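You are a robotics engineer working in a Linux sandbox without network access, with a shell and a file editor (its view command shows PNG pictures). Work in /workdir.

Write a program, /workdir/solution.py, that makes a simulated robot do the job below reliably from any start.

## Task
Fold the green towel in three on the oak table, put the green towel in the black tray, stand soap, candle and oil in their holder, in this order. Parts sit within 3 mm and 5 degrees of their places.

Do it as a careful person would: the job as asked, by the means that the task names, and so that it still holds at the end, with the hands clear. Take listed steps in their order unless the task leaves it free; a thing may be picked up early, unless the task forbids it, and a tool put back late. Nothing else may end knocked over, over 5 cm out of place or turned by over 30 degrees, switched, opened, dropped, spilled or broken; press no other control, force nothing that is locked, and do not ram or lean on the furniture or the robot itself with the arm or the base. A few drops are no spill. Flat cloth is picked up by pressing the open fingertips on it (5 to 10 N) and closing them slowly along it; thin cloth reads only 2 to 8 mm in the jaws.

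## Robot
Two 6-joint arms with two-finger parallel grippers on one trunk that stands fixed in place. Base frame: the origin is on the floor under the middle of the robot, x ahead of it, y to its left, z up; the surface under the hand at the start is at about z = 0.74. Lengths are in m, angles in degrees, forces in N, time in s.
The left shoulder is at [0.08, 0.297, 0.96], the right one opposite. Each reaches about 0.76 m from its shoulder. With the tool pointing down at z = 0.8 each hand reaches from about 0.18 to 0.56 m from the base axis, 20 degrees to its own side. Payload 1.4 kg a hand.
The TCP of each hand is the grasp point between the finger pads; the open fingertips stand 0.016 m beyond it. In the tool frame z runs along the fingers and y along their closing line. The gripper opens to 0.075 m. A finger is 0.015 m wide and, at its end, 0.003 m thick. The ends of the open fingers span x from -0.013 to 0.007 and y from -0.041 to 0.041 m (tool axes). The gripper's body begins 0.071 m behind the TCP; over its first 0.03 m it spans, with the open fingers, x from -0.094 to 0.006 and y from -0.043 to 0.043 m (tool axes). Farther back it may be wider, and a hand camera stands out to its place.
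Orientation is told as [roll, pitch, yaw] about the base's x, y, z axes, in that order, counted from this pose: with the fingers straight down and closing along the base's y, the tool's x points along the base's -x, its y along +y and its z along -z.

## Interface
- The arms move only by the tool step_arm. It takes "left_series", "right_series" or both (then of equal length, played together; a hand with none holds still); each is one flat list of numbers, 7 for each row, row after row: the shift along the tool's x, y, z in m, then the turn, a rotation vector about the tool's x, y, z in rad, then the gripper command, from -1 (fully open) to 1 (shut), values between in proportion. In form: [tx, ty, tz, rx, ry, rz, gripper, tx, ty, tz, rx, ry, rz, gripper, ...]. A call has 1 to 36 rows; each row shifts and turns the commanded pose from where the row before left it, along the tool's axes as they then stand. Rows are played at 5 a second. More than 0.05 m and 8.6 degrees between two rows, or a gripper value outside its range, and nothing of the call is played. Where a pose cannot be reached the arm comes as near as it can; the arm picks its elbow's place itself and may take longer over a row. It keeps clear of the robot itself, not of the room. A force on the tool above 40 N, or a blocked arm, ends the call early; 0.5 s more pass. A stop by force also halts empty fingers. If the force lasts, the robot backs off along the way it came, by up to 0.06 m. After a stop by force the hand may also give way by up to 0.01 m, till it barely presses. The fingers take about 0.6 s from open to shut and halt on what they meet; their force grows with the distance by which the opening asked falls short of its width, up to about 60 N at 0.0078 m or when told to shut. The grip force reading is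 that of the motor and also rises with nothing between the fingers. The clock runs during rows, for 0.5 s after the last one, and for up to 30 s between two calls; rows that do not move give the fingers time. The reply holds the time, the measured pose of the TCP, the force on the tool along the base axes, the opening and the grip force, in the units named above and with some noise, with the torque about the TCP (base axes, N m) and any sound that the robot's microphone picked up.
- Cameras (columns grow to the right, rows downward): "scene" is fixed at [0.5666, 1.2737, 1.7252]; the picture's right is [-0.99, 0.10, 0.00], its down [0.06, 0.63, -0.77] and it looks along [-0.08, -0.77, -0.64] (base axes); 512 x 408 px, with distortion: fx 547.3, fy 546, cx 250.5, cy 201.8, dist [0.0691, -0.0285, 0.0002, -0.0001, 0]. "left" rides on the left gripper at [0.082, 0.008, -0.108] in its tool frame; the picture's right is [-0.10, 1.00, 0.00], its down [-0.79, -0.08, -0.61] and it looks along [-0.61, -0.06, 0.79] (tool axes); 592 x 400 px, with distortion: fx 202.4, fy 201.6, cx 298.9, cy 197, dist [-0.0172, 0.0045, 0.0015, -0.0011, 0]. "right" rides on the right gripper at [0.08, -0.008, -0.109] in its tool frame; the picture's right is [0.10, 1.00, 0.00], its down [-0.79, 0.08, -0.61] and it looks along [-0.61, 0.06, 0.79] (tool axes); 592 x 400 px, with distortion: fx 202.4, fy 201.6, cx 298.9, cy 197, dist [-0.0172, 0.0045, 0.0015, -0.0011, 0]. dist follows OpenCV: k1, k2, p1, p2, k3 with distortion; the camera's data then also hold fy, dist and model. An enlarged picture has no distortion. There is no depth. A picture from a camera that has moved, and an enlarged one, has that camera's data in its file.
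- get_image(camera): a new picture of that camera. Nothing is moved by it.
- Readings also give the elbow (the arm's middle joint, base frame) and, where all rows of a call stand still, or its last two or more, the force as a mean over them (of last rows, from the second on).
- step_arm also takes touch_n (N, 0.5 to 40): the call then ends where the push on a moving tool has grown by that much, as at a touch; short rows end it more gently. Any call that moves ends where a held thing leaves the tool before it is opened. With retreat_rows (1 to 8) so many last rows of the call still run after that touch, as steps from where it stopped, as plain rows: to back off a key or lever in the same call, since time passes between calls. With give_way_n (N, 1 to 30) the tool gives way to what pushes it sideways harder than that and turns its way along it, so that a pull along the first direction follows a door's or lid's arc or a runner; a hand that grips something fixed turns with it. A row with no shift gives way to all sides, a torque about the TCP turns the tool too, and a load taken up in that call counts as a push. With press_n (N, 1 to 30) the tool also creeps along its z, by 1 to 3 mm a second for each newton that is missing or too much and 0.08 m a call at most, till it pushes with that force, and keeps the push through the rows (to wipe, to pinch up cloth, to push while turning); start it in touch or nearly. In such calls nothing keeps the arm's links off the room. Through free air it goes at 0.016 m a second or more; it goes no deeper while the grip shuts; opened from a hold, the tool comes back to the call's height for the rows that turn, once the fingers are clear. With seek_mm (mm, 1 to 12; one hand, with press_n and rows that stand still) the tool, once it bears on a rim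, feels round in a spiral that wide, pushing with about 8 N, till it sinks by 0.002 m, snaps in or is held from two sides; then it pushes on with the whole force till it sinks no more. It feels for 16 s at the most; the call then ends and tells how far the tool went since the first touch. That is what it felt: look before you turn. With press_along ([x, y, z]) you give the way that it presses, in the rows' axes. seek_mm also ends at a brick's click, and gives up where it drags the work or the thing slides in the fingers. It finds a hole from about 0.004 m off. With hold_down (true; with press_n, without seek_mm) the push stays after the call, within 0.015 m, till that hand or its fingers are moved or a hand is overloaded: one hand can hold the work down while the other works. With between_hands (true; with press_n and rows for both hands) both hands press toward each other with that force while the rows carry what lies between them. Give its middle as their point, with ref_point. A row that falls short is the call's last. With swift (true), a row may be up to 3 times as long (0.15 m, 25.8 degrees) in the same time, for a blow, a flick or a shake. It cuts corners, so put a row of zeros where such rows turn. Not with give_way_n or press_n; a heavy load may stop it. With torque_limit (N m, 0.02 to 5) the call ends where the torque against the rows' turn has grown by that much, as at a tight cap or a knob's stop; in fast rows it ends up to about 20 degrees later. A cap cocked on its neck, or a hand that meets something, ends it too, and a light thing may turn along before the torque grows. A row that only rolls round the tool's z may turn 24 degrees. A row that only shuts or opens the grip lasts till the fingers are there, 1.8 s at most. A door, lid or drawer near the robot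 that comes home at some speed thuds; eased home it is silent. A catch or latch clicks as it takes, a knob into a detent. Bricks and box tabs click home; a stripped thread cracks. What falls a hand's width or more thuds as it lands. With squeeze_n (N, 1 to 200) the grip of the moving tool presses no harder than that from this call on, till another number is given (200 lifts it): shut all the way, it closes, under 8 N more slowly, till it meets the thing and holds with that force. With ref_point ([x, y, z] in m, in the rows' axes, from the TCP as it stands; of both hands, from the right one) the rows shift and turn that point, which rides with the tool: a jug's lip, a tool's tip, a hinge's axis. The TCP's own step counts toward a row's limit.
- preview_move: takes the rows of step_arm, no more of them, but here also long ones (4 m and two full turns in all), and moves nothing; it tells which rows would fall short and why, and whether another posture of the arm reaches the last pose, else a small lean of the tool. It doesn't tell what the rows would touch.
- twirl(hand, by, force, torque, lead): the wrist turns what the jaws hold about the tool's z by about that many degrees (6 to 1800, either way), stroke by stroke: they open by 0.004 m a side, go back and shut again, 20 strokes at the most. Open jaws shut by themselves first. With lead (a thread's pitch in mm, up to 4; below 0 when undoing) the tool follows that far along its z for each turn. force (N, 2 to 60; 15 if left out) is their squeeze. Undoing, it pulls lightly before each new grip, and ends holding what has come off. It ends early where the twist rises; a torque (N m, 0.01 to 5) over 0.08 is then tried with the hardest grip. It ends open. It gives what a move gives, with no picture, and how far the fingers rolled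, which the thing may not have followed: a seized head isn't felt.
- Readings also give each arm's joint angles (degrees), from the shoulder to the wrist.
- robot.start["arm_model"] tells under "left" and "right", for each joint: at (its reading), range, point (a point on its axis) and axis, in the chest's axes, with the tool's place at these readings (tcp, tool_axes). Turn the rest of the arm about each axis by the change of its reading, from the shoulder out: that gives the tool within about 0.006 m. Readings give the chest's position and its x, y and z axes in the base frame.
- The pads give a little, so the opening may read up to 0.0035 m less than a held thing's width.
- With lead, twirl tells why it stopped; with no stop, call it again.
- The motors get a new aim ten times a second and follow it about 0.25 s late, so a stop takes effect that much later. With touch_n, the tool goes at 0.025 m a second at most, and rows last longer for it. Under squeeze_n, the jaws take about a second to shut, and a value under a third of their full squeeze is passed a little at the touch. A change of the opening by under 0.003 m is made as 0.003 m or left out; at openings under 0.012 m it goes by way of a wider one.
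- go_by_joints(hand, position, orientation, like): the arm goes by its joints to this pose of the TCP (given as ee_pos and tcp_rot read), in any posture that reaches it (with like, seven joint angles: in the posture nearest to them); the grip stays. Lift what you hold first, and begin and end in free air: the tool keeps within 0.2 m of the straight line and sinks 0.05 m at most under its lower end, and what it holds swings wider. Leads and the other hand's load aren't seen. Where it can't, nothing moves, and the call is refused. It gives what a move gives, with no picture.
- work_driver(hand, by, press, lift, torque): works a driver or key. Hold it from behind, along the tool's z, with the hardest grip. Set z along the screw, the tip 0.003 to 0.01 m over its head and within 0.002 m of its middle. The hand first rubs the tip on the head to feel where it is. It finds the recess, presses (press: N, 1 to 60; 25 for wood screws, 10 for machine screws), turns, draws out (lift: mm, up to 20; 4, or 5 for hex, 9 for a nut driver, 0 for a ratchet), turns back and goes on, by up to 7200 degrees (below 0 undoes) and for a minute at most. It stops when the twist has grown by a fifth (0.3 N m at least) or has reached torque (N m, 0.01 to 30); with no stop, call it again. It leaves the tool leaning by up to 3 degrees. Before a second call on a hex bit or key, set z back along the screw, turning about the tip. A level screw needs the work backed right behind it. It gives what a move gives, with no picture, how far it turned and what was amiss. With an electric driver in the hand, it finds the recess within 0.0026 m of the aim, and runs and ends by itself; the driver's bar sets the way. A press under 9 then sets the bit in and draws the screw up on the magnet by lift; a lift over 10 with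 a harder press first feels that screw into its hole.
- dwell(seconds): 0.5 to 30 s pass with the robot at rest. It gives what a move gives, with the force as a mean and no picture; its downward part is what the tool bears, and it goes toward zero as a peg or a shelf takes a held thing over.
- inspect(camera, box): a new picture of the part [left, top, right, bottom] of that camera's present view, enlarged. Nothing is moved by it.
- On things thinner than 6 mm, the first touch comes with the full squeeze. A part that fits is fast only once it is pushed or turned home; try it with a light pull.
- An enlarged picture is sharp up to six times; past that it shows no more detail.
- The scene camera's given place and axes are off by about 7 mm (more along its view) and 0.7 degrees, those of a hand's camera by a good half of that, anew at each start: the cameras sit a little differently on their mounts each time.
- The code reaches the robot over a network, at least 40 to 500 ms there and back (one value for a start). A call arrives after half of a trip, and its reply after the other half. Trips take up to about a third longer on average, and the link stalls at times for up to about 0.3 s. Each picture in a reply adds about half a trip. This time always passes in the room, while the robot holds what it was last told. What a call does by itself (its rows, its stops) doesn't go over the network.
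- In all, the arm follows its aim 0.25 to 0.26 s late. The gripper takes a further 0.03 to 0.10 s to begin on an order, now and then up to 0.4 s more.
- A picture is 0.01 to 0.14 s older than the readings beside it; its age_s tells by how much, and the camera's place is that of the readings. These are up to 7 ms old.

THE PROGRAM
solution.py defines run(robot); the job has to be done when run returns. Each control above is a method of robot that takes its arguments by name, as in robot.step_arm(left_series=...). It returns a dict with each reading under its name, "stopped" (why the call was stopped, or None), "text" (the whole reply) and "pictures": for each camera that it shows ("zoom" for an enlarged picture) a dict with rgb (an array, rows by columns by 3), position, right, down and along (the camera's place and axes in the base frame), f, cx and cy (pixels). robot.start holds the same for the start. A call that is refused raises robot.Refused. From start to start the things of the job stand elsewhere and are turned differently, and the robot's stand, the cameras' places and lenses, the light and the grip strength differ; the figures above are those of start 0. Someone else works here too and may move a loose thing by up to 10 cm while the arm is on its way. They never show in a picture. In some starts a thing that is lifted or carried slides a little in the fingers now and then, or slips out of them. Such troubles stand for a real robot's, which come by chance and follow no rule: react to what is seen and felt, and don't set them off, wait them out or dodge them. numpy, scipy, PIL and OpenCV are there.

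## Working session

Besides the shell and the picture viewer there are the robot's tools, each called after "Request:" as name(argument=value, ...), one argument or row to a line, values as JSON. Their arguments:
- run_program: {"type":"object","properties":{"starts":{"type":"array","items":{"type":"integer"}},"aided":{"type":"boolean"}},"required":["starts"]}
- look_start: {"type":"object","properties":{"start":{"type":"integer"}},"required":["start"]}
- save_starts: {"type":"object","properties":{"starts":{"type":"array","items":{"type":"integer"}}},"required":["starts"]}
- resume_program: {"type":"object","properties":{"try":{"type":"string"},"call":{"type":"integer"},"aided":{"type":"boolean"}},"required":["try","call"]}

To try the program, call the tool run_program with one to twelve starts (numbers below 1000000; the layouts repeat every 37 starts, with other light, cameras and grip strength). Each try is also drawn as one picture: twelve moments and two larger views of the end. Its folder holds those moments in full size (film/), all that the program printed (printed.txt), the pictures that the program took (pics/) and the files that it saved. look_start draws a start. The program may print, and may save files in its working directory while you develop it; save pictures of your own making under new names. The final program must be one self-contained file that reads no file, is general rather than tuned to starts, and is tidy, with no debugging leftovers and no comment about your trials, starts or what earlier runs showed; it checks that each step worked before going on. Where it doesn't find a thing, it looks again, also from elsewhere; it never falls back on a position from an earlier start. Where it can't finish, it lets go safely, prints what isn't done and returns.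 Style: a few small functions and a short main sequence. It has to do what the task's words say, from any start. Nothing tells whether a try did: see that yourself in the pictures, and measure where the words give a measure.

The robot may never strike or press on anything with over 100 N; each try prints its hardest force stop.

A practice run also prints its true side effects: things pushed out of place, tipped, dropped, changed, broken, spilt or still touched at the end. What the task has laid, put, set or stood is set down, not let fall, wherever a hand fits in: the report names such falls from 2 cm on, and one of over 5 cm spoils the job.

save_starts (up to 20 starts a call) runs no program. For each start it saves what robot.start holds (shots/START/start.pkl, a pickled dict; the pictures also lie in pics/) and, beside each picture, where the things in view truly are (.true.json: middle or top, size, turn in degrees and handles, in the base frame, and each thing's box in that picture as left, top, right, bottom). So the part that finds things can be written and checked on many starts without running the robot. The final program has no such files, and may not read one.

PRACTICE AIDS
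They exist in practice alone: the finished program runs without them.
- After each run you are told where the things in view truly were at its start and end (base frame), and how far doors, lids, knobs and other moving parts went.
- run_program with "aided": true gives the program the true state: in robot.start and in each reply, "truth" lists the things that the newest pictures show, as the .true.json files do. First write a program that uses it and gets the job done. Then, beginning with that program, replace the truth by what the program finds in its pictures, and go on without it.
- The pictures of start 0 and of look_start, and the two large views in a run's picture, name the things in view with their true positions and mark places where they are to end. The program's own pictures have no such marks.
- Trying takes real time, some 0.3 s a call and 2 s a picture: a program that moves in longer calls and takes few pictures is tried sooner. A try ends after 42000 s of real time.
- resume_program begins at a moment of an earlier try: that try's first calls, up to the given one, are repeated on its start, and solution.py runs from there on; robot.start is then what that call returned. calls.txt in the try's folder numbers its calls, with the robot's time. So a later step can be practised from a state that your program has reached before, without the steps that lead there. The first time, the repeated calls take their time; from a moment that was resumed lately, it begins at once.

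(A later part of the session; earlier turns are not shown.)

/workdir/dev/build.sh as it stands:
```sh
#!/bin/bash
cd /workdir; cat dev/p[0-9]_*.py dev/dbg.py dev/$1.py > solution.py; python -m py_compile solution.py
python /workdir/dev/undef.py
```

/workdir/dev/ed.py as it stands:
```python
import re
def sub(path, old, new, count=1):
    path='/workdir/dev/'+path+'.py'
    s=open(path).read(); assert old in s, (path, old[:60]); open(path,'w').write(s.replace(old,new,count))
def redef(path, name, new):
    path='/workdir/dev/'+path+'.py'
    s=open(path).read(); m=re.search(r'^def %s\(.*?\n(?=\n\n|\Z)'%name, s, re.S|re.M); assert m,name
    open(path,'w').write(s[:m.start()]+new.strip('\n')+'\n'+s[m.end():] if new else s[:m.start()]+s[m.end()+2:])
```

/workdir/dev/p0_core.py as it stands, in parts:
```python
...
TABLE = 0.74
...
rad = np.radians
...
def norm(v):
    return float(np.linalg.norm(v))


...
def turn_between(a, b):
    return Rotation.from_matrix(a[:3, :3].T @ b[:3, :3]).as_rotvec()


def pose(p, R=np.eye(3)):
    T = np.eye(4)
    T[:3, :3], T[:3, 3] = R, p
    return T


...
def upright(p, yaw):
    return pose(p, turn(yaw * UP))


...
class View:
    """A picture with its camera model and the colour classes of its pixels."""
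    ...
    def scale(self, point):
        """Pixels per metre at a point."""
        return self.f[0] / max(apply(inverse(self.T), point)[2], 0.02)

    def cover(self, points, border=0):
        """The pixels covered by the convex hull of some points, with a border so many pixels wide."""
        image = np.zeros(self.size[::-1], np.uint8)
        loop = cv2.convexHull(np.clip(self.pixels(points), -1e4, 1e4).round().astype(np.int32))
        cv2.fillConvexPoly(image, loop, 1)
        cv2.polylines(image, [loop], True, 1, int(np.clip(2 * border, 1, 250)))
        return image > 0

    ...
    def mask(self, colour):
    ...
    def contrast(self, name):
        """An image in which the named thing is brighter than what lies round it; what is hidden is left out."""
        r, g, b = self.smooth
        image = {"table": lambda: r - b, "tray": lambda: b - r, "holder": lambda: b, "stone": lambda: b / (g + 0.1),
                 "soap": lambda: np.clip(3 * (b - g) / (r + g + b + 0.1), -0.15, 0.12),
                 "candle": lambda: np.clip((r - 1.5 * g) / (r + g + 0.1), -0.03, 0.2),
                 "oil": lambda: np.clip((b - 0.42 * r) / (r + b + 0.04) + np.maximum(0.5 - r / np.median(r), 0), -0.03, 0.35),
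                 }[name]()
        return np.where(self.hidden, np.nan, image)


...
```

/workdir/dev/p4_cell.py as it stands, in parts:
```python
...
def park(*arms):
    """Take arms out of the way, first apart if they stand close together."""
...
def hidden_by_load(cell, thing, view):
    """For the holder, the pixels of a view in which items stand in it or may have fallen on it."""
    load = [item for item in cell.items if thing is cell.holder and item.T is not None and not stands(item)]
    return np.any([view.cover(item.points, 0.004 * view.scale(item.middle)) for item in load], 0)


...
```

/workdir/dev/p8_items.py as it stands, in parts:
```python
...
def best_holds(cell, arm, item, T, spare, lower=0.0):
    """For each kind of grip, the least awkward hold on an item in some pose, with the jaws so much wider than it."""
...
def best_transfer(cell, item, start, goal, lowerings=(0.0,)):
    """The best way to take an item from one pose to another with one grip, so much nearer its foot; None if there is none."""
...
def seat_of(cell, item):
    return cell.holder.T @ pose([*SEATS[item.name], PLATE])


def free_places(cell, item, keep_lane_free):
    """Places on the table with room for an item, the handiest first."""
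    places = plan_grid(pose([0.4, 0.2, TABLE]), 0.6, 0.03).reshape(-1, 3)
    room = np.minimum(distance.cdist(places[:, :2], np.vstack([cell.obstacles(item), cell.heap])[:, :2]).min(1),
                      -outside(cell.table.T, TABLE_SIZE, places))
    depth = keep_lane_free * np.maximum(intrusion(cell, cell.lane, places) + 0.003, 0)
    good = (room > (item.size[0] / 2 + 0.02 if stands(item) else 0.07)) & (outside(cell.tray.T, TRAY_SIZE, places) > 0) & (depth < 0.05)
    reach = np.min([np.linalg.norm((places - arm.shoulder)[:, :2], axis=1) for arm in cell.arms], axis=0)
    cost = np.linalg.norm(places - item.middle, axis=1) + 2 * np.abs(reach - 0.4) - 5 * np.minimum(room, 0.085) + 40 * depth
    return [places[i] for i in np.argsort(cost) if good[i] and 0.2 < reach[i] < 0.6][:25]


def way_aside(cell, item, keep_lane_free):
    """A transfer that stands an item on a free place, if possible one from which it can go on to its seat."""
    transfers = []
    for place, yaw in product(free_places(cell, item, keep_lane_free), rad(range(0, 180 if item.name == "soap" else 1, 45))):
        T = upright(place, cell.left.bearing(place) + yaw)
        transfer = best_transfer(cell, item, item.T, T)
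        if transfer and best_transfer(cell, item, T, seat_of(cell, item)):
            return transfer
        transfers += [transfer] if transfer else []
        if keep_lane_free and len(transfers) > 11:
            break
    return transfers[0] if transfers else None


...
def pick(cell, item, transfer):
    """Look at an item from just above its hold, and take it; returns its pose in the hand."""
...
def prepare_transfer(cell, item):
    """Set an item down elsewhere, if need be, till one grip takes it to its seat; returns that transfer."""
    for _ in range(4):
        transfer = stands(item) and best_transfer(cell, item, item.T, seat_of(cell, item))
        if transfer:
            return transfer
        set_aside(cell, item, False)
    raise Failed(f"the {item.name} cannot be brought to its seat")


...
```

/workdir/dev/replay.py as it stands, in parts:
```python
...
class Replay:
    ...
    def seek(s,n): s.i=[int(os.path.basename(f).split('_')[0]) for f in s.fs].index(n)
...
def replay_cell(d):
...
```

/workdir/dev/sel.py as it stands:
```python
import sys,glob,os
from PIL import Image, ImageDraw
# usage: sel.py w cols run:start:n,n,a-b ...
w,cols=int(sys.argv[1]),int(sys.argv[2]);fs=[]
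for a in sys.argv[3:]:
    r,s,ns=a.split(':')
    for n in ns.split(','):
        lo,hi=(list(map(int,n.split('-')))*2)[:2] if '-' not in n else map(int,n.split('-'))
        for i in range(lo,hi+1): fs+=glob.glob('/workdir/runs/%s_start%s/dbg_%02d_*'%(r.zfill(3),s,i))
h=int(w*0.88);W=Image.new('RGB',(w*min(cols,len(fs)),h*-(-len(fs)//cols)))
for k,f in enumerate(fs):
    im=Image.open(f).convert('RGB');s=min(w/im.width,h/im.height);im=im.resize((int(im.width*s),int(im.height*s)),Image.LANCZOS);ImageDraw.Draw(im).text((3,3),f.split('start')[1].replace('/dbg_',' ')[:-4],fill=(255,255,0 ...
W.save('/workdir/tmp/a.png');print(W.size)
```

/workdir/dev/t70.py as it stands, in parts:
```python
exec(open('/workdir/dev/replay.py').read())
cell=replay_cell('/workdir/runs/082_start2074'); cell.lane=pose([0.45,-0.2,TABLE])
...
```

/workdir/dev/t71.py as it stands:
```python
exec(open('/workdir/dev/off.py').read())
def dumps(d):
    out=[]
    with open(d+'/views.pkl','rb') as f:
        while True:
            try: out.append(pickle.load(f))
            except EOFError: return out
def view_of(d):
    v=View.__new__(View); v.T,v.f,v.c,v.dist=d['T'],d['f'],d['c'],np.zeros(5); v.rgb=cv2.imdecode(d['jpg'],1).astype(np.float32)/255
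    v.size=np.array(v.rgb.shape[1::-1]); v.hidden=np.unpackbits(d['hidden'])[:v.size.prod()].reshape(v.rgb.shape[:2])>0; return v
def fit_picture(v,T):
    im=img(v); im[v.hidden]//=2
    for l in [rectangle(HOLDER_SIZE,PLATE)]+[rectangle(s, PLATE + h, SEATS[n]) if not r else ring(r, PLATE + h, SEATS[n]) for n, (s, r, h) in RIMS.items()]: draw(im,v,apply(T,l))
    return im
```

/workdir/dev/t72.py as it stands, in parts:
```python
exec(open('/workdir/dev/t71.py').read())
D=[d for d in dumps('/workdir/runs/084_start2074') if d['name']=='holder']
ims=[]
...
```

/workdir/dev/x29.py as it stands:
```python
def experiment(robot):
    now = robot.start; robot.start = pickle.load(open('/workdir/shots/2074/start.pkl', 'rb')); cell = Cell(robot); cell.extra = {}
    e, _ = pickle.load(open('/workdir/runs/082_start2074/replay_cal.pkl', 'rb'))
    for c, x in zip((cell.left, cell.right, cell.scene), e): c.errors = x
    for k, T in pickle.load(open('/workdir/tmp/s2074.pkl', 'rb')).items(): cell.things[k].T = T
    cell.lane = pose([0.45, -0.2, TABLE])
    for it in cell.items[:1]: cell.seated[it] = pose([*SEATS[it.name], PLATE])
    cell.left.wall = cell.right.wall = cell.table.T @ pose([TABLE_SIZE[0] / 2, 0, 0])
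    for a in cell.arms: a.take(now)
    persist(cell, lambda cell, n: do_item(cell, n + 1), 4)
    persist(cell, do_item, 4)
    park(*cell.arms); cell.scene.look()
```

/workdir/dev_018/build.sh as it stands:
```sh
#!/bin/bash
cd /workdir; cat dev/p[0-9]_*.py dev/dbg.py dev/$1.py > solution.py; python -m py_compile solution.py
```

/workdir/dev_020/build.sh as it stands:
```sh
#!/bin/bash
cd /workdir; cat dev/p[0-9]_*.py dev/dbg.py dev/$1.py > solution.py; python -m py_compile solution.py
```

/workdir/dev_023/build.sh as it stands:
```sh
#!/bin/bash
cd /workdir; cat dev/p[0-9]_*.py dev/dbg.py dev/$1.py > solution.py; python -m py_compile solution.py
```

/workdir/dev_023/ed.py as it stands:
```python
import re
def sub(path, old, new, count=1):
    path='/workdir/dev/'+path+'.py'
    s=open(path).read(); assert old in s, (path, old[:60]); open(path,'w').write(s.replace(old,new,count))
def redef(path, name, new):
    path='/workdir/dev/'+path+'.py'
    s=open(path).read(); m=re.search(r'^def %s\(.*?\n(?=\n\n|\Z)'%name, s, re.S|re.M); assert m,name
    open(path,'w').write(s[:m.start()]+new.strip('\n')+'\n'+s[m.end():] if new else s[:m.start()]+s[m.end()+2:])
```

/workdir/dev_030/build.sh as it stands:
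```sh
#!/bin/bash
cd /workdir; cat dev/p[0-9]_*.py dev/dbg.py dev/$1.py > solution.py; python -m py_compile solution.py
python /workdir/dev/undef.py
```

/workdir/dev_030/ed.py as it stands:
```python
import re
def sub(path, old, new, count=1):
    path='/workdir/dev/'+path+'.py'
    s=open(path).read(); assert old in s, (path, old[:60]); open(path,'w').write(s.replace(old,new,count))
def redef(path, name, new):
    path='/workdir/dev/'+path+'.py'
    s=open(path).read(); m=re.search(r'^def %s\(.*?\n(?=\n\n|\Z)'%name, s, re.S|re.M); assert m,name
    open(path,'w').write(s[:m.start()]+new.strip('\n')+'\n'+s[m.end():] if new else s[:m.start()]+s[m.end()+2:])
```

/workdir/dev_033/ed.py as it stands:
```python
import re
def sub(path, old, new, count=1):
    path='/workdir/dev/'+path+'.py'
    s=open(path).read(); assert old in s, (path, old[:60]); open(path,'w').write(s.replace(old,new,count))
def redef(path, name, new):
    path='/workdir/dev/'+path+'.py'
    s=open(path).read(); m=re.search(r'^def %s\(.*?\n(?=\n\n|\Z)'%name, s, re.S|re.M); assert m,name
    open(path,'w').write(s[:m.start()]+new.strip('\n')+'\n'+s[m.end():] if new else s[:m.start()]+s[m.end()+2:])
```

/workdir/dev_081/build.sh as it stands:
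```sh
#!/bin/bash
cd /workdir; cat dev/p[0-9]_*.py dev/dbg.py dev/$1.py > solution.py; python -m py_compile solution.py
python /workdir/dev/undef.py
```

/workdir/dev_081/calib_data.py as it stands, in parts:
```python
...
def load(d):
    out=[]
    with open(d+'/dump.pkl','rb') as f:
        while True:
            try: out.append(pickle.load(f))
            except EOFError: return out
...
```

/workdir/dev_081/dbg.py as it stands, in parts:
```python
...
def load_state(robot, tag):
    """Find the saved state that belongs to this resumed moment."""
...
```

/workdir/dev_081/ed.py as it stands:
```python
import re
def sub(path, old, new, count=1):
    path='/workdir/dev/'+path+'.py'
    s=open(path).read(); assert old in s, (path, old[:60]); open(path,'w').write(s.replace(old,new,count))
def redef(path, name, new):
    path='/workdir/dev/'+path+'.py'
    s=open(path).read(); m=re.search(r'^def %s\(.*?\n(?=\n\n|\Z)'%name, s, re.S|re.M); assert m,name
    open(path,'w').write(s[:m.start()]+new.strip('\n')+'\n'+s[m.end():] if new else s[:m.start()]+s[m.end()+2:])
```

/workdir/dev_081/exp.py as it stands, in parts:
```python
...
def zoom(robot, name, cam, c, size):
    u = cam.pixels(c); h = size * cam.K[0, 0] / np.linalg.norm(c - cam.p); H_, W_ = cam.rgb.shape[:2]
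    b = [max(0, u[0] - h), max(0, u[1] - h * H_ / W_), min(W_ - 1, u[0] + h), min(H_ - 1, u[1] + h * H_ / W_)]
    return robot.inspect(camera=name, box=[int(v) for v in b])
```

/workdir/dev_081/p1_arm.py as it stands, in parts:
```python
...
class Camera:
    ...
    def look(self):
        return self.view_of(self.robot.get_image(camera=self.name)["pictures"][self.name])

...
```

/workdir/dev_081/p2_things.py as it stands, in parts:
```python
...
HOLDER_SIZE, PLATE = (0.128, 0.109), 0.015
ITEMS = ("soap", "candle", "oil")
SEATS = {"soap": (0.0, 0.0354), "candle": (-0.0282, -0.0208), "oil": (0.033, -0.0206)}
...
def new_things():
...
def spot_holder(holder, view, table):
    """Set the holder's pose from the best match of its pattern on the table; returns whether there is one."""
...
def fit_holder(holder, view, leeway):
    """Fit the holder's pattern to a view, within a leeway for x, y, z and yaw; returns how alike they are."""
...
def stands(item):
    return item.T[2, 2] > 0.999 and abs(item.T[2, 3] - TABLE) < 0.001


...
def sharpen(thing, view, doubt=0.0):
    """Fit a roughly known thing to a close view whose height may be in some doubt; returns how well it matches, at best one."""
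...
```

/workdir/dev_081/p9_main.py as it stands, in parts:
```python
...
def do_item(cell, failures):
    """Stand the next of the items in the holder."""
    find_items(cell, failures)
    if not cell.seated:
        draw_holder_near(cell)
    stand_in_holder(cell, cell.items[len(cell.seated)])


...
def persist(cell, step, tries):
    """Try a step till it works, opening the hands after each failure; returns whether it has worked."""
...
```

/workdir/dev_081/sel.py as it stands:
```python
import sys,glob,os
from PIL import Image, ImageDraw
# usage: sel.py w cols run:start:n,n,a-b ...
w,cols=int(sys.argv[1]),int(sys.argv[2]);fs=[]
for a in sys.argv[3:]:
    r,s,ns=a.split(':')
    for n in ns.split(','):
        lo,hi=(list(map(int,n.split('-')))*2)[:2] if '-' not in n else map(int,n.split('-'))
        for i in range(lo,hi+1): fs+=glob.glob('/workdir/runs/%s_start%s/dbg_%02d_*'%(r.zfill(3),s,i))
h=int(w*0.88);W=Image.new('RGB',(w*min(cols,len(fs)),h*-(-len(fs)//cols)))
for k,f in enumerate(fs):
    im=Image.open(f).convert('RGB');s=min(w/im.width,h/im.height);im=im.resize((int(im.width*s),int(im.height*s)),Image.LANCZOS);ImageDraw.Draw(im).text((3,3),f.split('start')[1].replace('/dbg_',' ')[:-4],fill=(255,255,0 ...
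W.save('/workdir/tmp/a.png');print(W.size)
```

View /workdir/tmp/a.png

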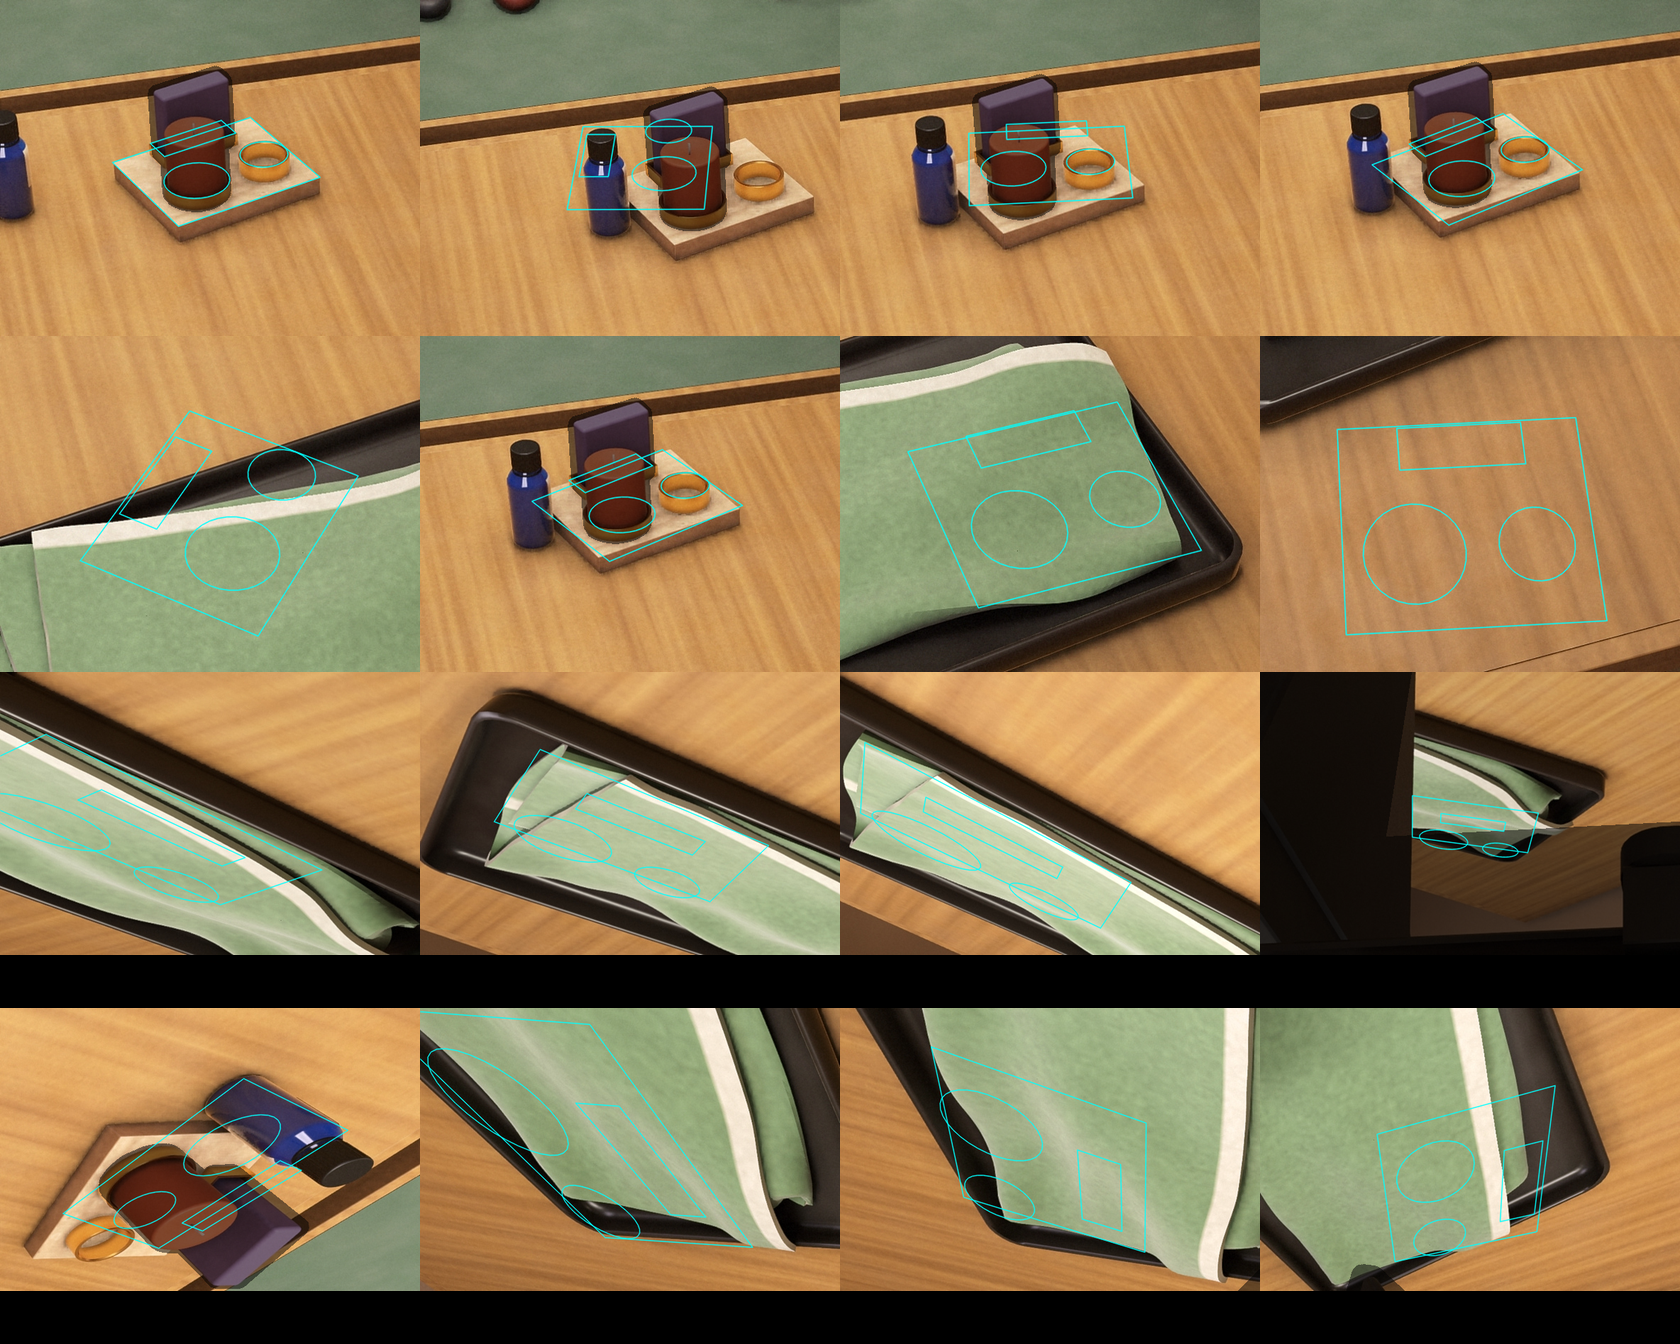

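```bash
cd /workdir; cat > dev/t73.py <<'E'
exec(open('/workdir/dev/t71.py').read())
D=[d for d in dumps('/workdir/runs/084_start2074') if d['name']=='holder']
exec(open('/workdir/dev/replay.py').read())
cell=replay_cell('/workdir/runs/082_start2074'); r=cell.robot; r.fs=Replay('/workdir/runs/084_start2074').fs
th=pickle.load(open('/workdir/runs/084_start2074/state_fail.149.pkl','rb'))['things']
for k,T in th.items(): cell.things[k].T=T
soap,candle,oil=cell.items; H=th['holder']
for it in (soap,candle): cell.seated[it]=pose([*SEATS[it.name],PLATE])
def get(n,cam,whole=None):
    r.seek(n); return cam.zoom(whole,[[0,0,0]]) if whole else cam.look()
s=get(668,cell.scene); l=get(664,cell.left); l2=get(683,cell.left); rr=get(699,cell.right)
views={'668':s,'669':get(669,cell.scene,s),'671':get(671,cell.scene,s),'673':get(673,cell.scene,s),'664':l,'683':l2,'686':get(686,cell.left),'699':rr,'700':get(700,cell.right,rr)}
for mode in ('none','colour','oilmask','shape','both'):
    for n,v in views.items():
        if not hasattr(v,'h0'): v.h0=v.hidden
        R,G,B=v.smooth
        v.hidden=v.h0|hidden_by_load(cell,cell.holder,v)|((B>G)&(mode in('colour','both')))|(v.cover(oil.points,0.004*v.scale(oil.middle))&(mode in ('shape','both')))|(v.mask('oil')&(mode=='oilmask'))
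        cell.holder.T=H; ok=spot_holder(cell.holder,v,cell.table); e1=(cell.holder.T-H)[:2,3]*1000
        sh=sharpen(cell.holder,v)
        print(mode,n,ok,e1.round(),round(sh,2),((cell.holder.T-H)[:2,3]*1000).round(1),np.degrees(turn_between(H,cell.holder.T))[2].round(1))
E
python dev/t73.py; for t in 42 44 48 55; do echo "--- $t"; head -c 1200 dev/t$t.py; done; nproc
```

```text
none 668 True [-54.  46.] 0.57 [-47.8  52.7] 60.7
none 669 True [ 9. 15.] 0.63 [ 9.5 16.9] -28.1
none 671 True [10. 19.] 0.62 [ 9.7 17.2] -28.2
none 673 True [11. 20.] 0.63 [ 9.8 17.4] -29.1
none 664 True [  -5. -698.] 0.39 [ -18.5 -720.7] -8.8
none 683 True [  21. -691.] 0.23 [   9.6 -693.1] -11.2
none 686 True [ -87. -722.] 0.44 [ -90.9 -722.9] -12.5
none 699 True [ 125. -764.] 0.58 [ 131.6 -774.6] -8.0
none 700 True [ 128. -753.] 0.6 [ 128.6 -751.9] -1.6
colour 668 True [-2.  6.] 0.83 [0.1 4.9] -1.9
colour 669 True [ 1. -1.] 0.93 [0.1 0.2] -0.1
colour 671 True [ 2. -1.] 0.93 [0.  0.3] -0.0
colour 673 True [-1.  0.] 0.93 [ 0.1 -0.1] 0.2
colour 664 True [-1.  2.] 0.71 [-2.2  3.2] -1.3
colour 683 True [  21. -691.] 0.23 [   9.6 -693.1] -11.2
colour 686 True [-3.  2.] 0.86 [-1.3  1.4] -0.5
colour 699 True [ 125. -764.] 0.58 [ 131.6 -774.6] -8.0
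colour 700 True [ 128. -753.] 0.6 [ 129. -752.] -0.4
oilmask 668 True [2. 6.] 0.73 [-0.4  2.5] 2.0
oilmask 669 True [ 1. -1.] 0.87 [0.5 0.2] -0.4
oilmask 671 True [ 2. -1.] 0.85 [0.1 0.3] -0.2
oilmask 673 True [-1.  0.] 0.85 [-0.1  0. ] -0.0
oilmask 664 True [-1.  2.] 0.67 [-1.7  2.9] -0.4
oilmask 683 True [  21. -691.] 0.23 [   9.6 -693.1] -11.2
oilmask 686 True [ -87. -722.] 0.44 [ -90.9 -722.9] -12.5
oilmask 699 True [ 125. -764.] 0.58 [ 131.6 -774.6] -8.0
oilmask 700 True [ 128. -753.] 0.6 [ 128.6 -751.9] -1.6
shape 668 True [-2.  6.] 0.83 [-0.5  4. ] -0.1
shape 669 True [ 1. -1.] 0.93 [ 0.2 -0.3] 0.3
shape 671 True [ 2. -1.] 0.93 [0.1 0.2] 0.1
shape 673 True [-1.  0.] 0.93 [ 0.1 -0.1] 0.2
shape 664 True [-1.  2.] 0.77 [-2.   2.8] -0.4
shape 683 True [  21. -691.] 0.23 [   9.6 -693.1] -11.2
shape 686 True [ -87. -722.] 0.44 [ -90.9 -722.9] -12.5
shape 699 True [ 125. -764.] 0.58 [ 131.6 -774.6] -8.0
shape 700 True [ 128. -753.] 0.6 [ 128.6 -751.9] -1.6
both 668 True [-2.  6.] 0.83 [-0.5  4. ] -0.1
both 669 True [ 1. -1.] 0.93 [ 0.2 -0.3] 0.3
both 671 True [ 2. -1.] 0.93 [0.1 0.2] 0.1
both 673 True [-1.  0.] 0.93 [ 0.1 -0.1] 0.2
both 664 True [-1.  2.] 0.77 [-2.   2.8] -0.4
both 683 True [  21. -691.] 0.23 [   9.6 -693.1] -11.2
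both 686 True [ -87. -722.] 0.44 [ -90.9 -722.9] -12.5
both 699 True [ 125. -764.] 0.58 [ 131.6 -774.6] -8.0
both 700 True [ 128. -753.] 0.6 [ 129. -752.] -0.4
--- 42
__name__='x'
exec(open('/workdir/dev/t31.py').read())
def cases2(pat):
  for d in sorted(glob.glob('/workdir/runs/%s_start*'%pat)):
    if not glob.glob(d+'/views.pkl'): continue
    V=[e for e in views(d) if e['tag']=='seat'];L=open(d+'/log.txt').read()
    for e,m in zip(V,re.finditer(r'\nholder (\S+) \[([^]]*)\]',L)):
        p=L[m.end():].split('PLAN')[0]; plan=re.findall(r'PLAN (\w+) (\w+) tilt (\d+)',L[:m.start()])
        taps=[np.array(t.split(),float) for t in re.findall(r'\ntap \[[^]]*\] \[([^]]*)\]',p)]
        s=re.search(r'SEATED.*array\(\[([^]]*)\]',p)
        if plan: yield d[14:].replace('_start','s'),plan[-1],e,np.array(m[2].split(),float),taps,np.array(s[1].split(','),float) if s else None
if sys.argv[0].endswith('t42.py'):
 for d,plan,e,dh,taps,tr in chain(cases2('038'),cases2('040')):
    v,th=mk(e);H=th['holder'];T1=H.T;dh=np.r_[dh,0][:3];H.T=T0=shifted(T1,-dh/1000);P=[*SEATS[plan[0]],PLATE]
    sh=fit_holder(H,v,(0.003,0.003,0.003,0.02)); new=1000*(apply(H.T,P)-apply(T0,P))
    need=None if tr is None else dh+taps[-1]-T1[:3,:2]@tr
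    print(d,plan[0][:4],plan[2],len(taps),'%.2f'%sh,*(('old',dh,'new',new.round(1)) if need is None else ('none',(-need).round(1),'--- 44
exec(open('/workdir/dev/t31.py').read().split("if __name__")[0])
R={}
for d in sorted(glob.glob('/workdir/runs/04[03]_start*')+glob.glob('/workdir/runs/038_start*')):
    if not glob.glob(d+'/views.pkl'): continue
    for e in views(d):
        if e['tag']=='placed':
            v,th=mk(e); it=th[e['name']]
            top=it.shape[it.shape[:,2]>it.size[2]-0.003]; top=np.vstack([top,top-0.015*UP])
            w=v.cover(apply(it.T,top))&~v.hidden
            m=v.mask(it.name) if it.name!='oil' else v.mask('black')&~v.mask('oil')
            R.setdefault((it.name,'scene' if e['hand'] is None else 'hand'),[]).append((round(float(m[w].sum()/max(w.sum(),50)),2),d[14:].replace('_start','s'),round(float(w.sum()/v.cover(apply(it.T,top)).sum()),1)))
for k,r in R.items(): print(k,len(r),sorted(r)[:9])
--- 48
exec(open('/workdir/dev/t31.py').read().split("if __name__")[0])
E=[]
for d in sorted(glob.glob('/workdir/runs/04[03]_start*')+glob.glob('/workdir/runs/038_start*')):
    if glob.glob(d+'/views.pkl'): E+=[(d[14:].replace('_start','s'),e) for e in views(d) if e['name']=='oil' and e['tag'] in('find','pick') and e['true'] is not None and abs(e['true'][2,3]-0.782)<0.002 and norm(e['true'][:2,3]-e['things']['oil'][:2,3])<0.012]
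def C(k,dark,lim):
    def contrast(self,name):
        r,g,b=self.smooth
        return np.where(self.hidden,np.nan,np.clip((b-0.42*r)/(r+b+0.04)+k*np.maximum(1-r/(dark*np.median(r)),0),-0.03,lim))
    return contrast
old=View.contrast
for name,f in [('old',old)]+[(p,C(*p)) for p in ((0,.5,.4),(0,.5,.2),(.5,.5,.4),(.5,.5,.2),(1,.4,.25),(1,.45,.15))]:
    View.contrast=f; R={'find':[],'pick':[]}; rng=np.random.default_rng(0)
    for d,e in E:
        v,th=mk(e);it=th['oil'];it.T=shifted(it.T,np.r_[rng.normal(size=2)*(0.008 if e['tag']=='find' else 0.004),0]);s=sharpen(it,v);R[e['tag']].append((s,1000*norm((it.T-e['true'])[:2,3])))
    print(name,*['%s n=%d share %s err %s'%(k,len(r),np.percentile(np.array(r)[:,0],[0,5,20,50]).round(2),np.percentile(np.array(r)[:,--- 55
exec(open('/workdir/dev/off.py').read())
def dumps(d):
    with open(d+'/views.pkl','rb') as f:
        while True:
            try: yield pickle.load(f)
            except EOFError: return
def mk(e):
    rgb=cv2.imdecode(e['jpg'],1)
    v=View(dict(rgb=rgb,position=e['T'][:3,3],right=e['T'][:3,0],down=e['T'][:3,1],along=e['T'][:3,2],f=e['f'][0],fy=e['f'][1],cx=e['c'][0],cy=e['c'][1]))
    v.hidden=np.unpackbits(e['hidden'])[:v.hidden.size].reshape(v.hidden.shape)>0
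    return v
ims=[]
for d in sorted(glob.glob('/workdir/runs/067_*')):
    for e in dumps(d):
        if e['tag']=='find' and e['name']=='holder' and e['hand'] is not None:
            v=mk(e); h=new_things()['holder']; out=[]
            for lee in ((0.006,0.006,0,0.08),(0.006,0.006,0.008,0.08)):
                h.T=e['things']['holder']; out.append(round(fit_holder(h,v,lee),2))
            print(d[-9:],out,round(h.T[2,3]-TABLE,4))
            im=img(v); draw(im,v,h.points); ims+= [im, np.uint8(np.clip(np.nan_to_num(v.contrast('stone'))*400-100,0,255))[...,None].repeat(3,2)]
sheet(ims,8,250)
2
```

```bash
cd /workdir/dev; python - <<'E'
from ed import *
redef('p4_cell','hidden_by_load','''def hidden_by_load(cell, thing, view):
    """For the holder, the pixels of a view in which the items stand or lie in it, on it or beside it."""
    load = [item for item in cell.items if thing is cell.holder and item.T is not None]
    return np.any([view.cover(item.points, 0.004 * view.scale(item.middle)) for item in load], 0)
''')
E
cat > t74.py <<'E'
exec(open('/workdir/dev/t71.py').read())
old=View.contrast
def new(self,name):
    r,g,b=self.smooth
    return np.where(b>1.15*g+0.02,np.nan,old(self,name)) if name=='stone' else old(self,name)
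R={}
for d in sorted(glob.glob('/workdir/runs/0[67]*_start*/views.pkl'))[::2]:
    for e in dumps(d[:-10]):
        if e['name']!='holder': continue
        v=view_of(e); th=new_things(); H=th['holder']; out=[]
        for n in ITEMS:
            T=e['things'][n]
            if T is not None and abs(T[2,3]-TABLE-PLATE)<0.002: H.load[th[n]]=None
        for f in (old,new):
            View.contrast=f; H.T=e['things']['holder']; s=fit_holder(H,v,(0.003,0.003,0.003*(e['hand'] is not None),0.02)); out.append((s,H.T))
        if max(out[0][0],out[1][0])>0.5: R.setdefault((e['tag'],e['hand'] is None),[]).append((out[1][0]-out[0][0],1000*norm((out[1][1]-out[0][1])[:2,3]),out[0][0]))
for k,r in R.items():
    r=np.array(r); print(k,len(r),np.percentile(r[:,0],[0,5,50,95,100]),np.percentile(r[:,1],[50,95,100])); print(r[np.abs(r[:,0])>0.03])
E
cd ..; time python dev/t74.py
```

```text
('find', True) 94 [0.    0.    0.    0.    0.011] [0.    0.    0.512]
[]
('seat', False) 25 [0. 0. 0. 0. 0.] [0. 0. 0.]
[]
('find', False) 11 [0. 0. 0. 0. 0.] [0. 0. 0.]
[]
real	1m25.957s
user	1m25.757s
sys	0m0.108s
```

```bash
cd /workdir/dev; python - <<'E'
from ed import *
sub('p0_core','''"holder": lambda: b, "stone": lambda: b / (g + 0.1),
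''','''"holder": lambda: b,
                 "stone": lambda: np.where(b < 1.15 * g + 0.02, b / (g + 0.1), np.nan),
''')
E
cat > x30.py <<'E'
def experiment(robot):
    cell = load_state(robot, 'fail')
    persist(cell, lambda cell, n: do_item(cell, n + 1), 4)
    park(*cell.arms); cell.scene.look()
E
cd ..; dev/build.sh x30; sed -n '598,608p' runs/084_start2074/calls.txt; head -3 runs/084_start2074/calls.txt; wc -l runs/084_start2074/calls.txt
```

```text
598 1140.9 s step_arm
599 1142.0 s step_arm
600 1144.4 s step_arm
601 1144.6 s get_image
602 1145.9 s step_arm
603 1149.0 s step_arm
604 1151.4 s step_arm
605 1155.5 s step_arm
606 1155.7 s get_image
607 1156.1 s inspect
608 1156.5 s get_image
1 3.8 s step_arm
2 4.0 s get_image
3 4.6 s get_image
774 runs/084_start2074/calls.txt
```

Request:
resume_program(
  try="084_start2074",
  call=604,
)

```text
start 2074: the program ran to its end; ended at 1151 s after 0 calls; force stops 0; side effects: none; picture: runs/085_start2074/film.png
truly, at the start (base frame, m): green towel middle [0.449, -0.256, 0.768], its own corners [[0.366, -0.158, 0.749], [0.45, -0.19, 0.743], [0.549, -0.366, 0.745], [0.5, -0.192, 0.743]], 20% lying open; guest tray top [0.483, -0.527, 0.745], turned -81.0 degrees; stone holder middle [0.495, 0.221, 0.755], turned 19.0 degrees; guest soap middle [0.361, 0.308, 0.77], turned 167.0 degrees; votive candle middle [0.221, 0.019, 0.767], turned 157.0 degrees; bath oil middle [0.31, 0.051, 0.782], turned 117.0 degrees; black tray middle [0.483, -0.527, 0.751], turned -81.0 degrees
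truly, at the end (base frame, m): green towel middle [0.489, -0.517, 0.755], its own corners [[0.653, -0.46, 0.765], [0.363, -0.437, 0.763], [0.342, -0.568, 0.755], [0.637, -0.539, 0.752]], 38% lying open; oak table top [0.485, -0.23, 0.74], turned 90.0 degrees; guest tray top [0.483, -0.527, 0.745], turned -81.0 degrees; stone holder middle [0.527, 0.223, 0.755], turned 10.0 degrees; guest soap middle [0.521, 0.259, 0.786], turned -170.0 degrees; votive candle middle [0.306, 0.081, 0.767], turned 174.0 degrees; bath oil middle [0.338, 0.222, 0.782], turned 151.0 degrees; candle cup middle [0.48, 0.63, 0.746], turned 90.0 degrees; red pebble middle [0.395, 0.638, 0.749], turned -95.0 degrees; black pebble middle [0.31, 0.631, 0.748], turned -93.0 degrees
EXC
```

```bash
cd /workdir; tail -5 runs/085_start2074/log.txt; dev/build.sh x29
```

```text
    ~~~~~~~^^^^^^^^^^^^^^^^^^^^^^^^^^^^^^^^^^^^^^^^^^^^^^^
  File "solution.py", line 2416, in persist
    set_jaws(cell.arms, WIDEST, squeeze_n=200)
             ^^^^^^^^^
AttributeError: 'NoneType' object has no attribute 'arms'
```

Request:
resume_program(
  try="082_start2074",
  call=511,
)

```text
start 2074: the program ran to its end; ended at 1239 s after 146 calls; force stops 0; side effects: none; picture: runs/086_start2074/film.png
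truly, at the start (base frame, m): green towel middle [0.449, -0.256, 0.768], its own corners [[0.366, -0.158, 0.749], [0.45, -0.19, 0.743], [0.549, -0.366, 0.745], [0.5, -0.192, 0.743]], 20% lying open; guest tray top [0.483, -0.527, 0.745], turned -81.0 degrees; stone holder middle [0.495, 0.221, 0.755], turned 19.0 degrees; guest soap middle [0.361, 0.308, 0.77], turned 167.0 degrees; votive candle middle [0.221, 0.019, 0.767], turned 157.0 degrees; bath oil middle [0.31, 0.051, 0.782], turned 117.0 degrees; black tray middle [0.483, -0.527, 0.751], turned -81.0 degrees
truly, at the end (base frame, m): green towel middle [0.489, -0.517, 0.755], its own corners [[0.653, -0.46, 0.765], [0.363, -0.437, 0.763], [0.342, -0.568, 0.755], [0.637, -0.539, 0.752]], 38% lying open; oak table top [0.485, -0.23, 0.74], turned 90.0 degrees; guest tray top [0.483, -0.527, 0.745], turned -81.0 degrees; stone holder middle [0.5, 0.214, 0.755], turned 18.0 degrees; guest soap middle [0.49, 0.248, 0.786], turned -162.0 degrees; votive candle middle [0.48, 0.186, 0.783], turned 84.0 degrees; bath oil middle [0.538, 0.205, 0.798], turned 158.0 degrees; black pebble middle [0.31, 0.631, 0.748], turned -93.0 degrees
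```

```bash
cd /workdir; grep -v '^  #' runs/086_start2074/log.txt | cut -c1-220; ls runs/086_start2074 | grep dbg | wc -l;  python dev/sel.py 280 6 086:2074:5-6,11-32
```

```text
find candle scene 1.0 1.0
examine candle [0. 0. 1.] None
find oil scene 0.93 1.0
examine oil [0. 0. 1.] None
find holder scene 0.93 1.0
SURVEY None
PLAN candle left tilt 10 0.046 1.75
pick 0.84 [-1.8  1.4]
load 0.18 -12
Trouble: the candle has slid in the fingers
FAILED the candle has slid in the fingers ['<lambda>', 'do_item', 'stand_in_holder']
STATE fail call 38
find candle scene 1.0 1.0
examine candle [0. 0. 1.] None
find oil scene 0.92 1.0
examine oil [0. 0. 1.] None
find holder scene 0.93 1.0
SURVEY None
PLAN candle left tilt 10 0.046 1.75
pick 0.96 [-2.1  1.5]
load 0.12 -12
Trouble: the candle has slid in the fingers
FAILED the candle has slid in the fingers ['<lambda>', 'do_item', 'stand_in_holder']
STATE fail call 78
find candle scene 1.0 1.0
examine candle [0. 0. 1.] None
find oil scene 0.9 1.0
examine oil [0. 0. 1.] None
find holder scene 0.93 1.0
SURVEY None
PLAN candle left tilt 5 0.046 1.24
pick 0.83 [-1.   1.1]
load 0.31 0
holder 0.77 [-1.4  1.9 -0.5] left true None
tap [-0.2 -0.1 18.8] [-0.2  0.7  0.1]
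SEATED left 0.99 None
find oil scene 0.96 1.0
find holder scene 0.93 1.0
SURVEY None
PLAN oil left tilt 10 0.033 0.89
pick 0.87 [-0.7  2.9]
load 0.73 0
holder 0.59 [-0.4  4.2  0.1] left true None
tap [-0.3  0.5 18.9] [-0.8  0.  -0.4]
SEATED left 0.95 None
24
(1680, 738)
```

View /workdir/tmp/a.png

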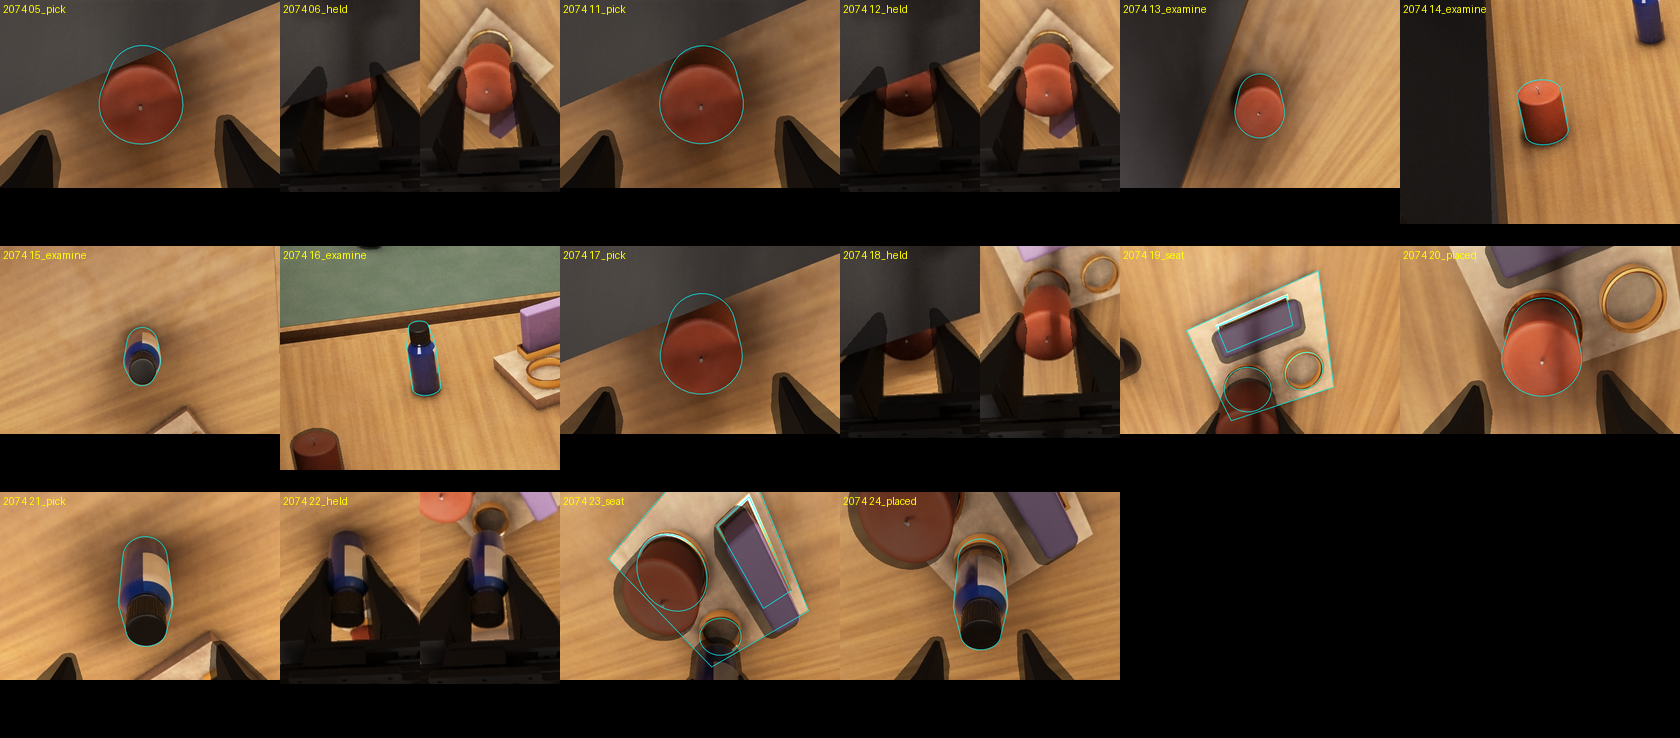

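```bash
cd /workdir/dev; python - <<'E'
from ed import *
sub('p8_items','''def free_places(''','''def way_to_seat(cell, item, T):
    """The transfer that takes an item from a pose to its seat, in full view of the hand's camera; None if there is none."""
    transfer = best_transfer(cell, item, T, seat_of(cell, item))
    return transfer if transfer and looks_past_deck(transfer.pick.T) else None


def free_places(''')
sub('p8_items','if transfer and best_transfer(cell, item, T, seat_of(cell, item)):','if transfer and way_to_seat(cell, item, T):')
sub('p8_items','stands(item) and best_transfer(cell, item, item.T, seat_of(cell, item))','stands(item) and way_to_seat(cell, item, item.T)')
E
cat > t75.py <<'E'
exec(open('/workdir/dev/replay.py').read())
X={}
for f in glob.glob('/workdir/shots/*/pics/000_*.true.json'):
    n=int(f.split('/')[3])%37; t=json.load(open(f)); t=t if isinstance(t,list) else t.get('things',t)
    for k in t:
        if k['name'] in('guest soap','votive candle','bath oil'): X[k['name'],n]=(round(k['centre'][0],3),round(k['centre'][1],2),k['yaw'])
print(sorted((v,k) for k,v in X.items())[:16])
cell=replay_cell('/workdir/runs/082_start2074'); cell.lane=pose([0.45,-0.2,TABLE])
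th=pickle.load(open('/workdir/tmp/s2074.pkl','rb')); th['candle']=upright([0.6,-0.1,TABLE],0); th['oil']=upright([0.6,-0.2,TABLE],0)
def tilt(T): return round(np.degrees(np.arctan2(-T[2,0],-T[2,2])))
lp=looks_past_deck
for name,yaw in (('candle',0),('soap',0),('soap',45),('soap',90),('soap',135)):
  for y in (0.075,0.3):
    for looks_past_deck in (lp,lambda T:True):
      out=[]
      for x in (0.2,0.22,0.24,0.27):
        for k,T in th.items(): cell.things[k].T=T
        it=cell.things[name]; it.T=upright([x,y,TABLE],rad(yaw))
        tr=way_to_seat(cell,it,it.T); how='direct'
        if not tr and any(best_holds(cell,a,it,it.T,0.025) for a in cell.arms): tr=way_aside(cell,it,False); how='aside'
        out.append((x,tr and (how,tr.arm.name[0],tilt(tr.pick.T),tr.pick.width,round(float(tr.cost),1))))
      print(name,yaw,y,'new' if looks_past_deck is lp else 'old',out)
E
cd ..; time python dev/t75.py
```

```text
[((0.2, 0.48, 176.0), ('bath oil', 24)), ((0.218, -0.05, 90.0), ('bath oil', 14)), ((0.221, 0.02, 157.0), ('votive candle', 2)), ((0.227, 0.2, -74.0), ('bath oil', 4)), ((0.253, 0.03, 84.0), ('bath oil', 5)), ((0.254, 0.45, -29.0), ('guest soap', 16)), ((0.258, 0.16, -63.0), ('guest soap', 5)), ((0.263, 0.16, 29.0), ('votive candle', 7)), ((0.264, -0.18, 121.0), ('votive candle', 23)), ((0.278, 0.4, -136.0), ('guest soap', 28)), ((0.279, 0.32, -113.0), ('bath oil', 10)), ((0.279, 0.34, -2.0), ('bath oil', 16)), ((0.285, 0.41, -149.0), ('guest soap', 20)), ((0.289, 0.16, 98.0), ('bath oil', 13)), ((0.289, 0.52, 123.0), ('votive candle', 24)), ((0.291, 0.34, 80.0), ('guest soap', 12))]
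candle 0 0.075 new [(0.2, ('aside', 'l', -15, 0.046, 1.6)), (0.22, ('aside', 'r', 0, 0.046, 0.0)), (0.24, ('direct', 'l', 0, 0.046, 0.6)), (0.27, ('direct', 'l', 0, 0.046, 0.6))]
candle 0 0.075 old [(0.2, ('direct', 'l', 0, 0.046, 0.7)), (0.22, ('direct', 'l', 0, 0.046, 0.6)), (0.24, ('direct', 'l', 0, 0.046, 0.6)), (0.27, ('direct', 'l', 0, 0.046, 0.6))]
candle 0 0.3 new [(0.2, ('aside', 'l', -15, 0.046, 1.8)), (0.22, ('aside', 'l', 0, 0.046, 0.7)), (0.24, ('aside', 'l', 0, 0.046, 0.4)), (0.27, ('direct', 'l', 0, 0.046, 0.7))]
candle 0 0.3 old [(0.2, ('direct', 'l', -15, 0.046, 2.5)), (0.22, ('direct', 'l', 0, 0.046, 1.3)), (0.24, ('direct', 'l', 0, 0.046, 1.0)), (0.27, ('direct', 'l', 0, 0.046, 0.7))]
soap 0 0.075 new [(0.2, ('aside', 'r', -15, 0.018, 1.7)), (0.22, ('aside', 'l', 0, 0.018, 0.0)), (0.24, ('aside', 'l', 0, 0.018, 0.0)), (0.27, ('direct', 'l', 0, 0.018, 0.5))]
soap 0 0.075 old [(0.2, ('direct', 'l', 0, 0.018, 0.5)), (0.22, ('direct', 'l', 0, 0.018, 0.5)), (0.24, ('direct', 'l', 0, 0.018, 0.5)), (0.27, ('direct', 'l', 0, 0.018, 0.5))]
soap 0 0.3 new [(0.2, ('aside', 'l', -15, 0.018, 2.0)), (0.22, ('aside', 'l', -5, 0.018, 0.9)), (0.24, ('aside', 'l', 0, 0.018, 0.4)), (0.27, ('direct', 'l', 0, 0.018, 0.6))]
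soap 0 0.3 old [(0.2, ('aside', 'l', -15, 0.018, 2.0)), (0.22, ('direct', 'l', -5, 0.018, 1.8)), (0.24, ('direct', 'l', 0, 0.018, 0.8)), (0.27, ('direct', 'l', 0, 0.018, 0.6))]
soap 45 0.075 new [(0.2, None), (0.22, ('direct', 'l', 45, 0.018, 2.8)), (0.24, ('direct', 'l', 0, 0.018, 0.5)), (0.27, ('direct', 'l', 0, 0.018, 0.5))]
soap 45 0.075 old [(0.2, None), (0.22, ('direct', 'l', 45, 0.018, 2.8)), (0.24, ('direct', 'l', 0, 0.018, 0.5)), (0.27, ('direct', 'l', 0, 0.018, 0.5))]
soap 45 0.3 new [(0.2, None), (0.22, ('direct', 'l', -5, 0.018, 2.0)), (0.24, ('direct', 'l', 0, 0.018, 1.0)), (0.27, ('direct', 'l', 0, 0.018, 0.7))]
soap 45 0.3 old [(0.2, None), (0.22, ('direct', 'l', -5, 0.018, 2.0)), (0.24, ('direct', 'l', 0, 0.018, 1.0)), (0.27, ('direct', 'l', 0, 0.018, 0.7))]
soap 90 0.075 new [(0.2, ('aside', 'l', -15, 0.06, 3.4)), (0.22, ('aside', 'r', 0, 0.06, 1.8)), (0.24, ('aside', 'r', 0, 0.018, 0.1)), (0.27, ('direct', 'l', 0, 0.018, 0.5))]
soap 90 0.075 old [(0.2, ('direct', 'l', 5, 0.06, 2.2)), (0.22, ('direct', 'l', 5, 0.06, 2.2)), (0.24, ('direct', 'l', 5, 0.06, 2.2)), (0.27, ('direct', 'l', 0, 0.018, 0.5))]
soap 90 0.3 new [(0.2, ('aside', 'l', -15, 0.06, 3.6)), (0.22, ('aside', 'l', -5, 0.06, 2.7)), (0.24, ('direct', 'l', 30, 0.018, 2.5)), (0.27, ('direct', 'l', 0, 0.018, 1.0))]
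soap 90 0.3 old [(0.2, ('direct', 'l', -15, 0.06, 4.6)), (0.22, ('direct', 'l', -5, 0.06, 3.2)), (0.24, ('direct', 'l', 30, 0.018, 2.5)), (0.27, ('direct', 'l', 0, 0.018, 1.0))]
soap 135 0.075 new [(0.2, None), (0.22, ('direct', 'l', -15, 0.06, 4.4)), (0.24, ('direct', 'l', 0, 0.018, 0.4)), (0.27, ('direct', 'l', 0, 0.018, 0.4))]
soap 135 0.075 old [(0.2, None), (0.22, ('direct', 'l', -15, 0.06, 4.4)), (0.24, ('direct', 'l', 0, 0.018, 0.4)), (0.27, ('direct', 'l', 0, 0.018, 0.4))]
soap 135 0.3 new [(0.2, None), (0.22, ('direct', 'l', -5, 0.06, 3.4)), (0.24, ('direct', 'l', 0, 0.018, 1.0)), (0.27, ('direct', 'l', 0, 0.018, 0.7))]
soap 135 0.3 old [(0.2, None), (0.22, ('direct', 'l', -5, 0.06, 3.4)), (0.24, ('direct', 'l', 0, 0.018, 1.0)), (0.27, ('direct', 'l', 0, 0.018, 0.7))]
real	0m21.265s
user	0m21.172s
sys	0m0.044s
```

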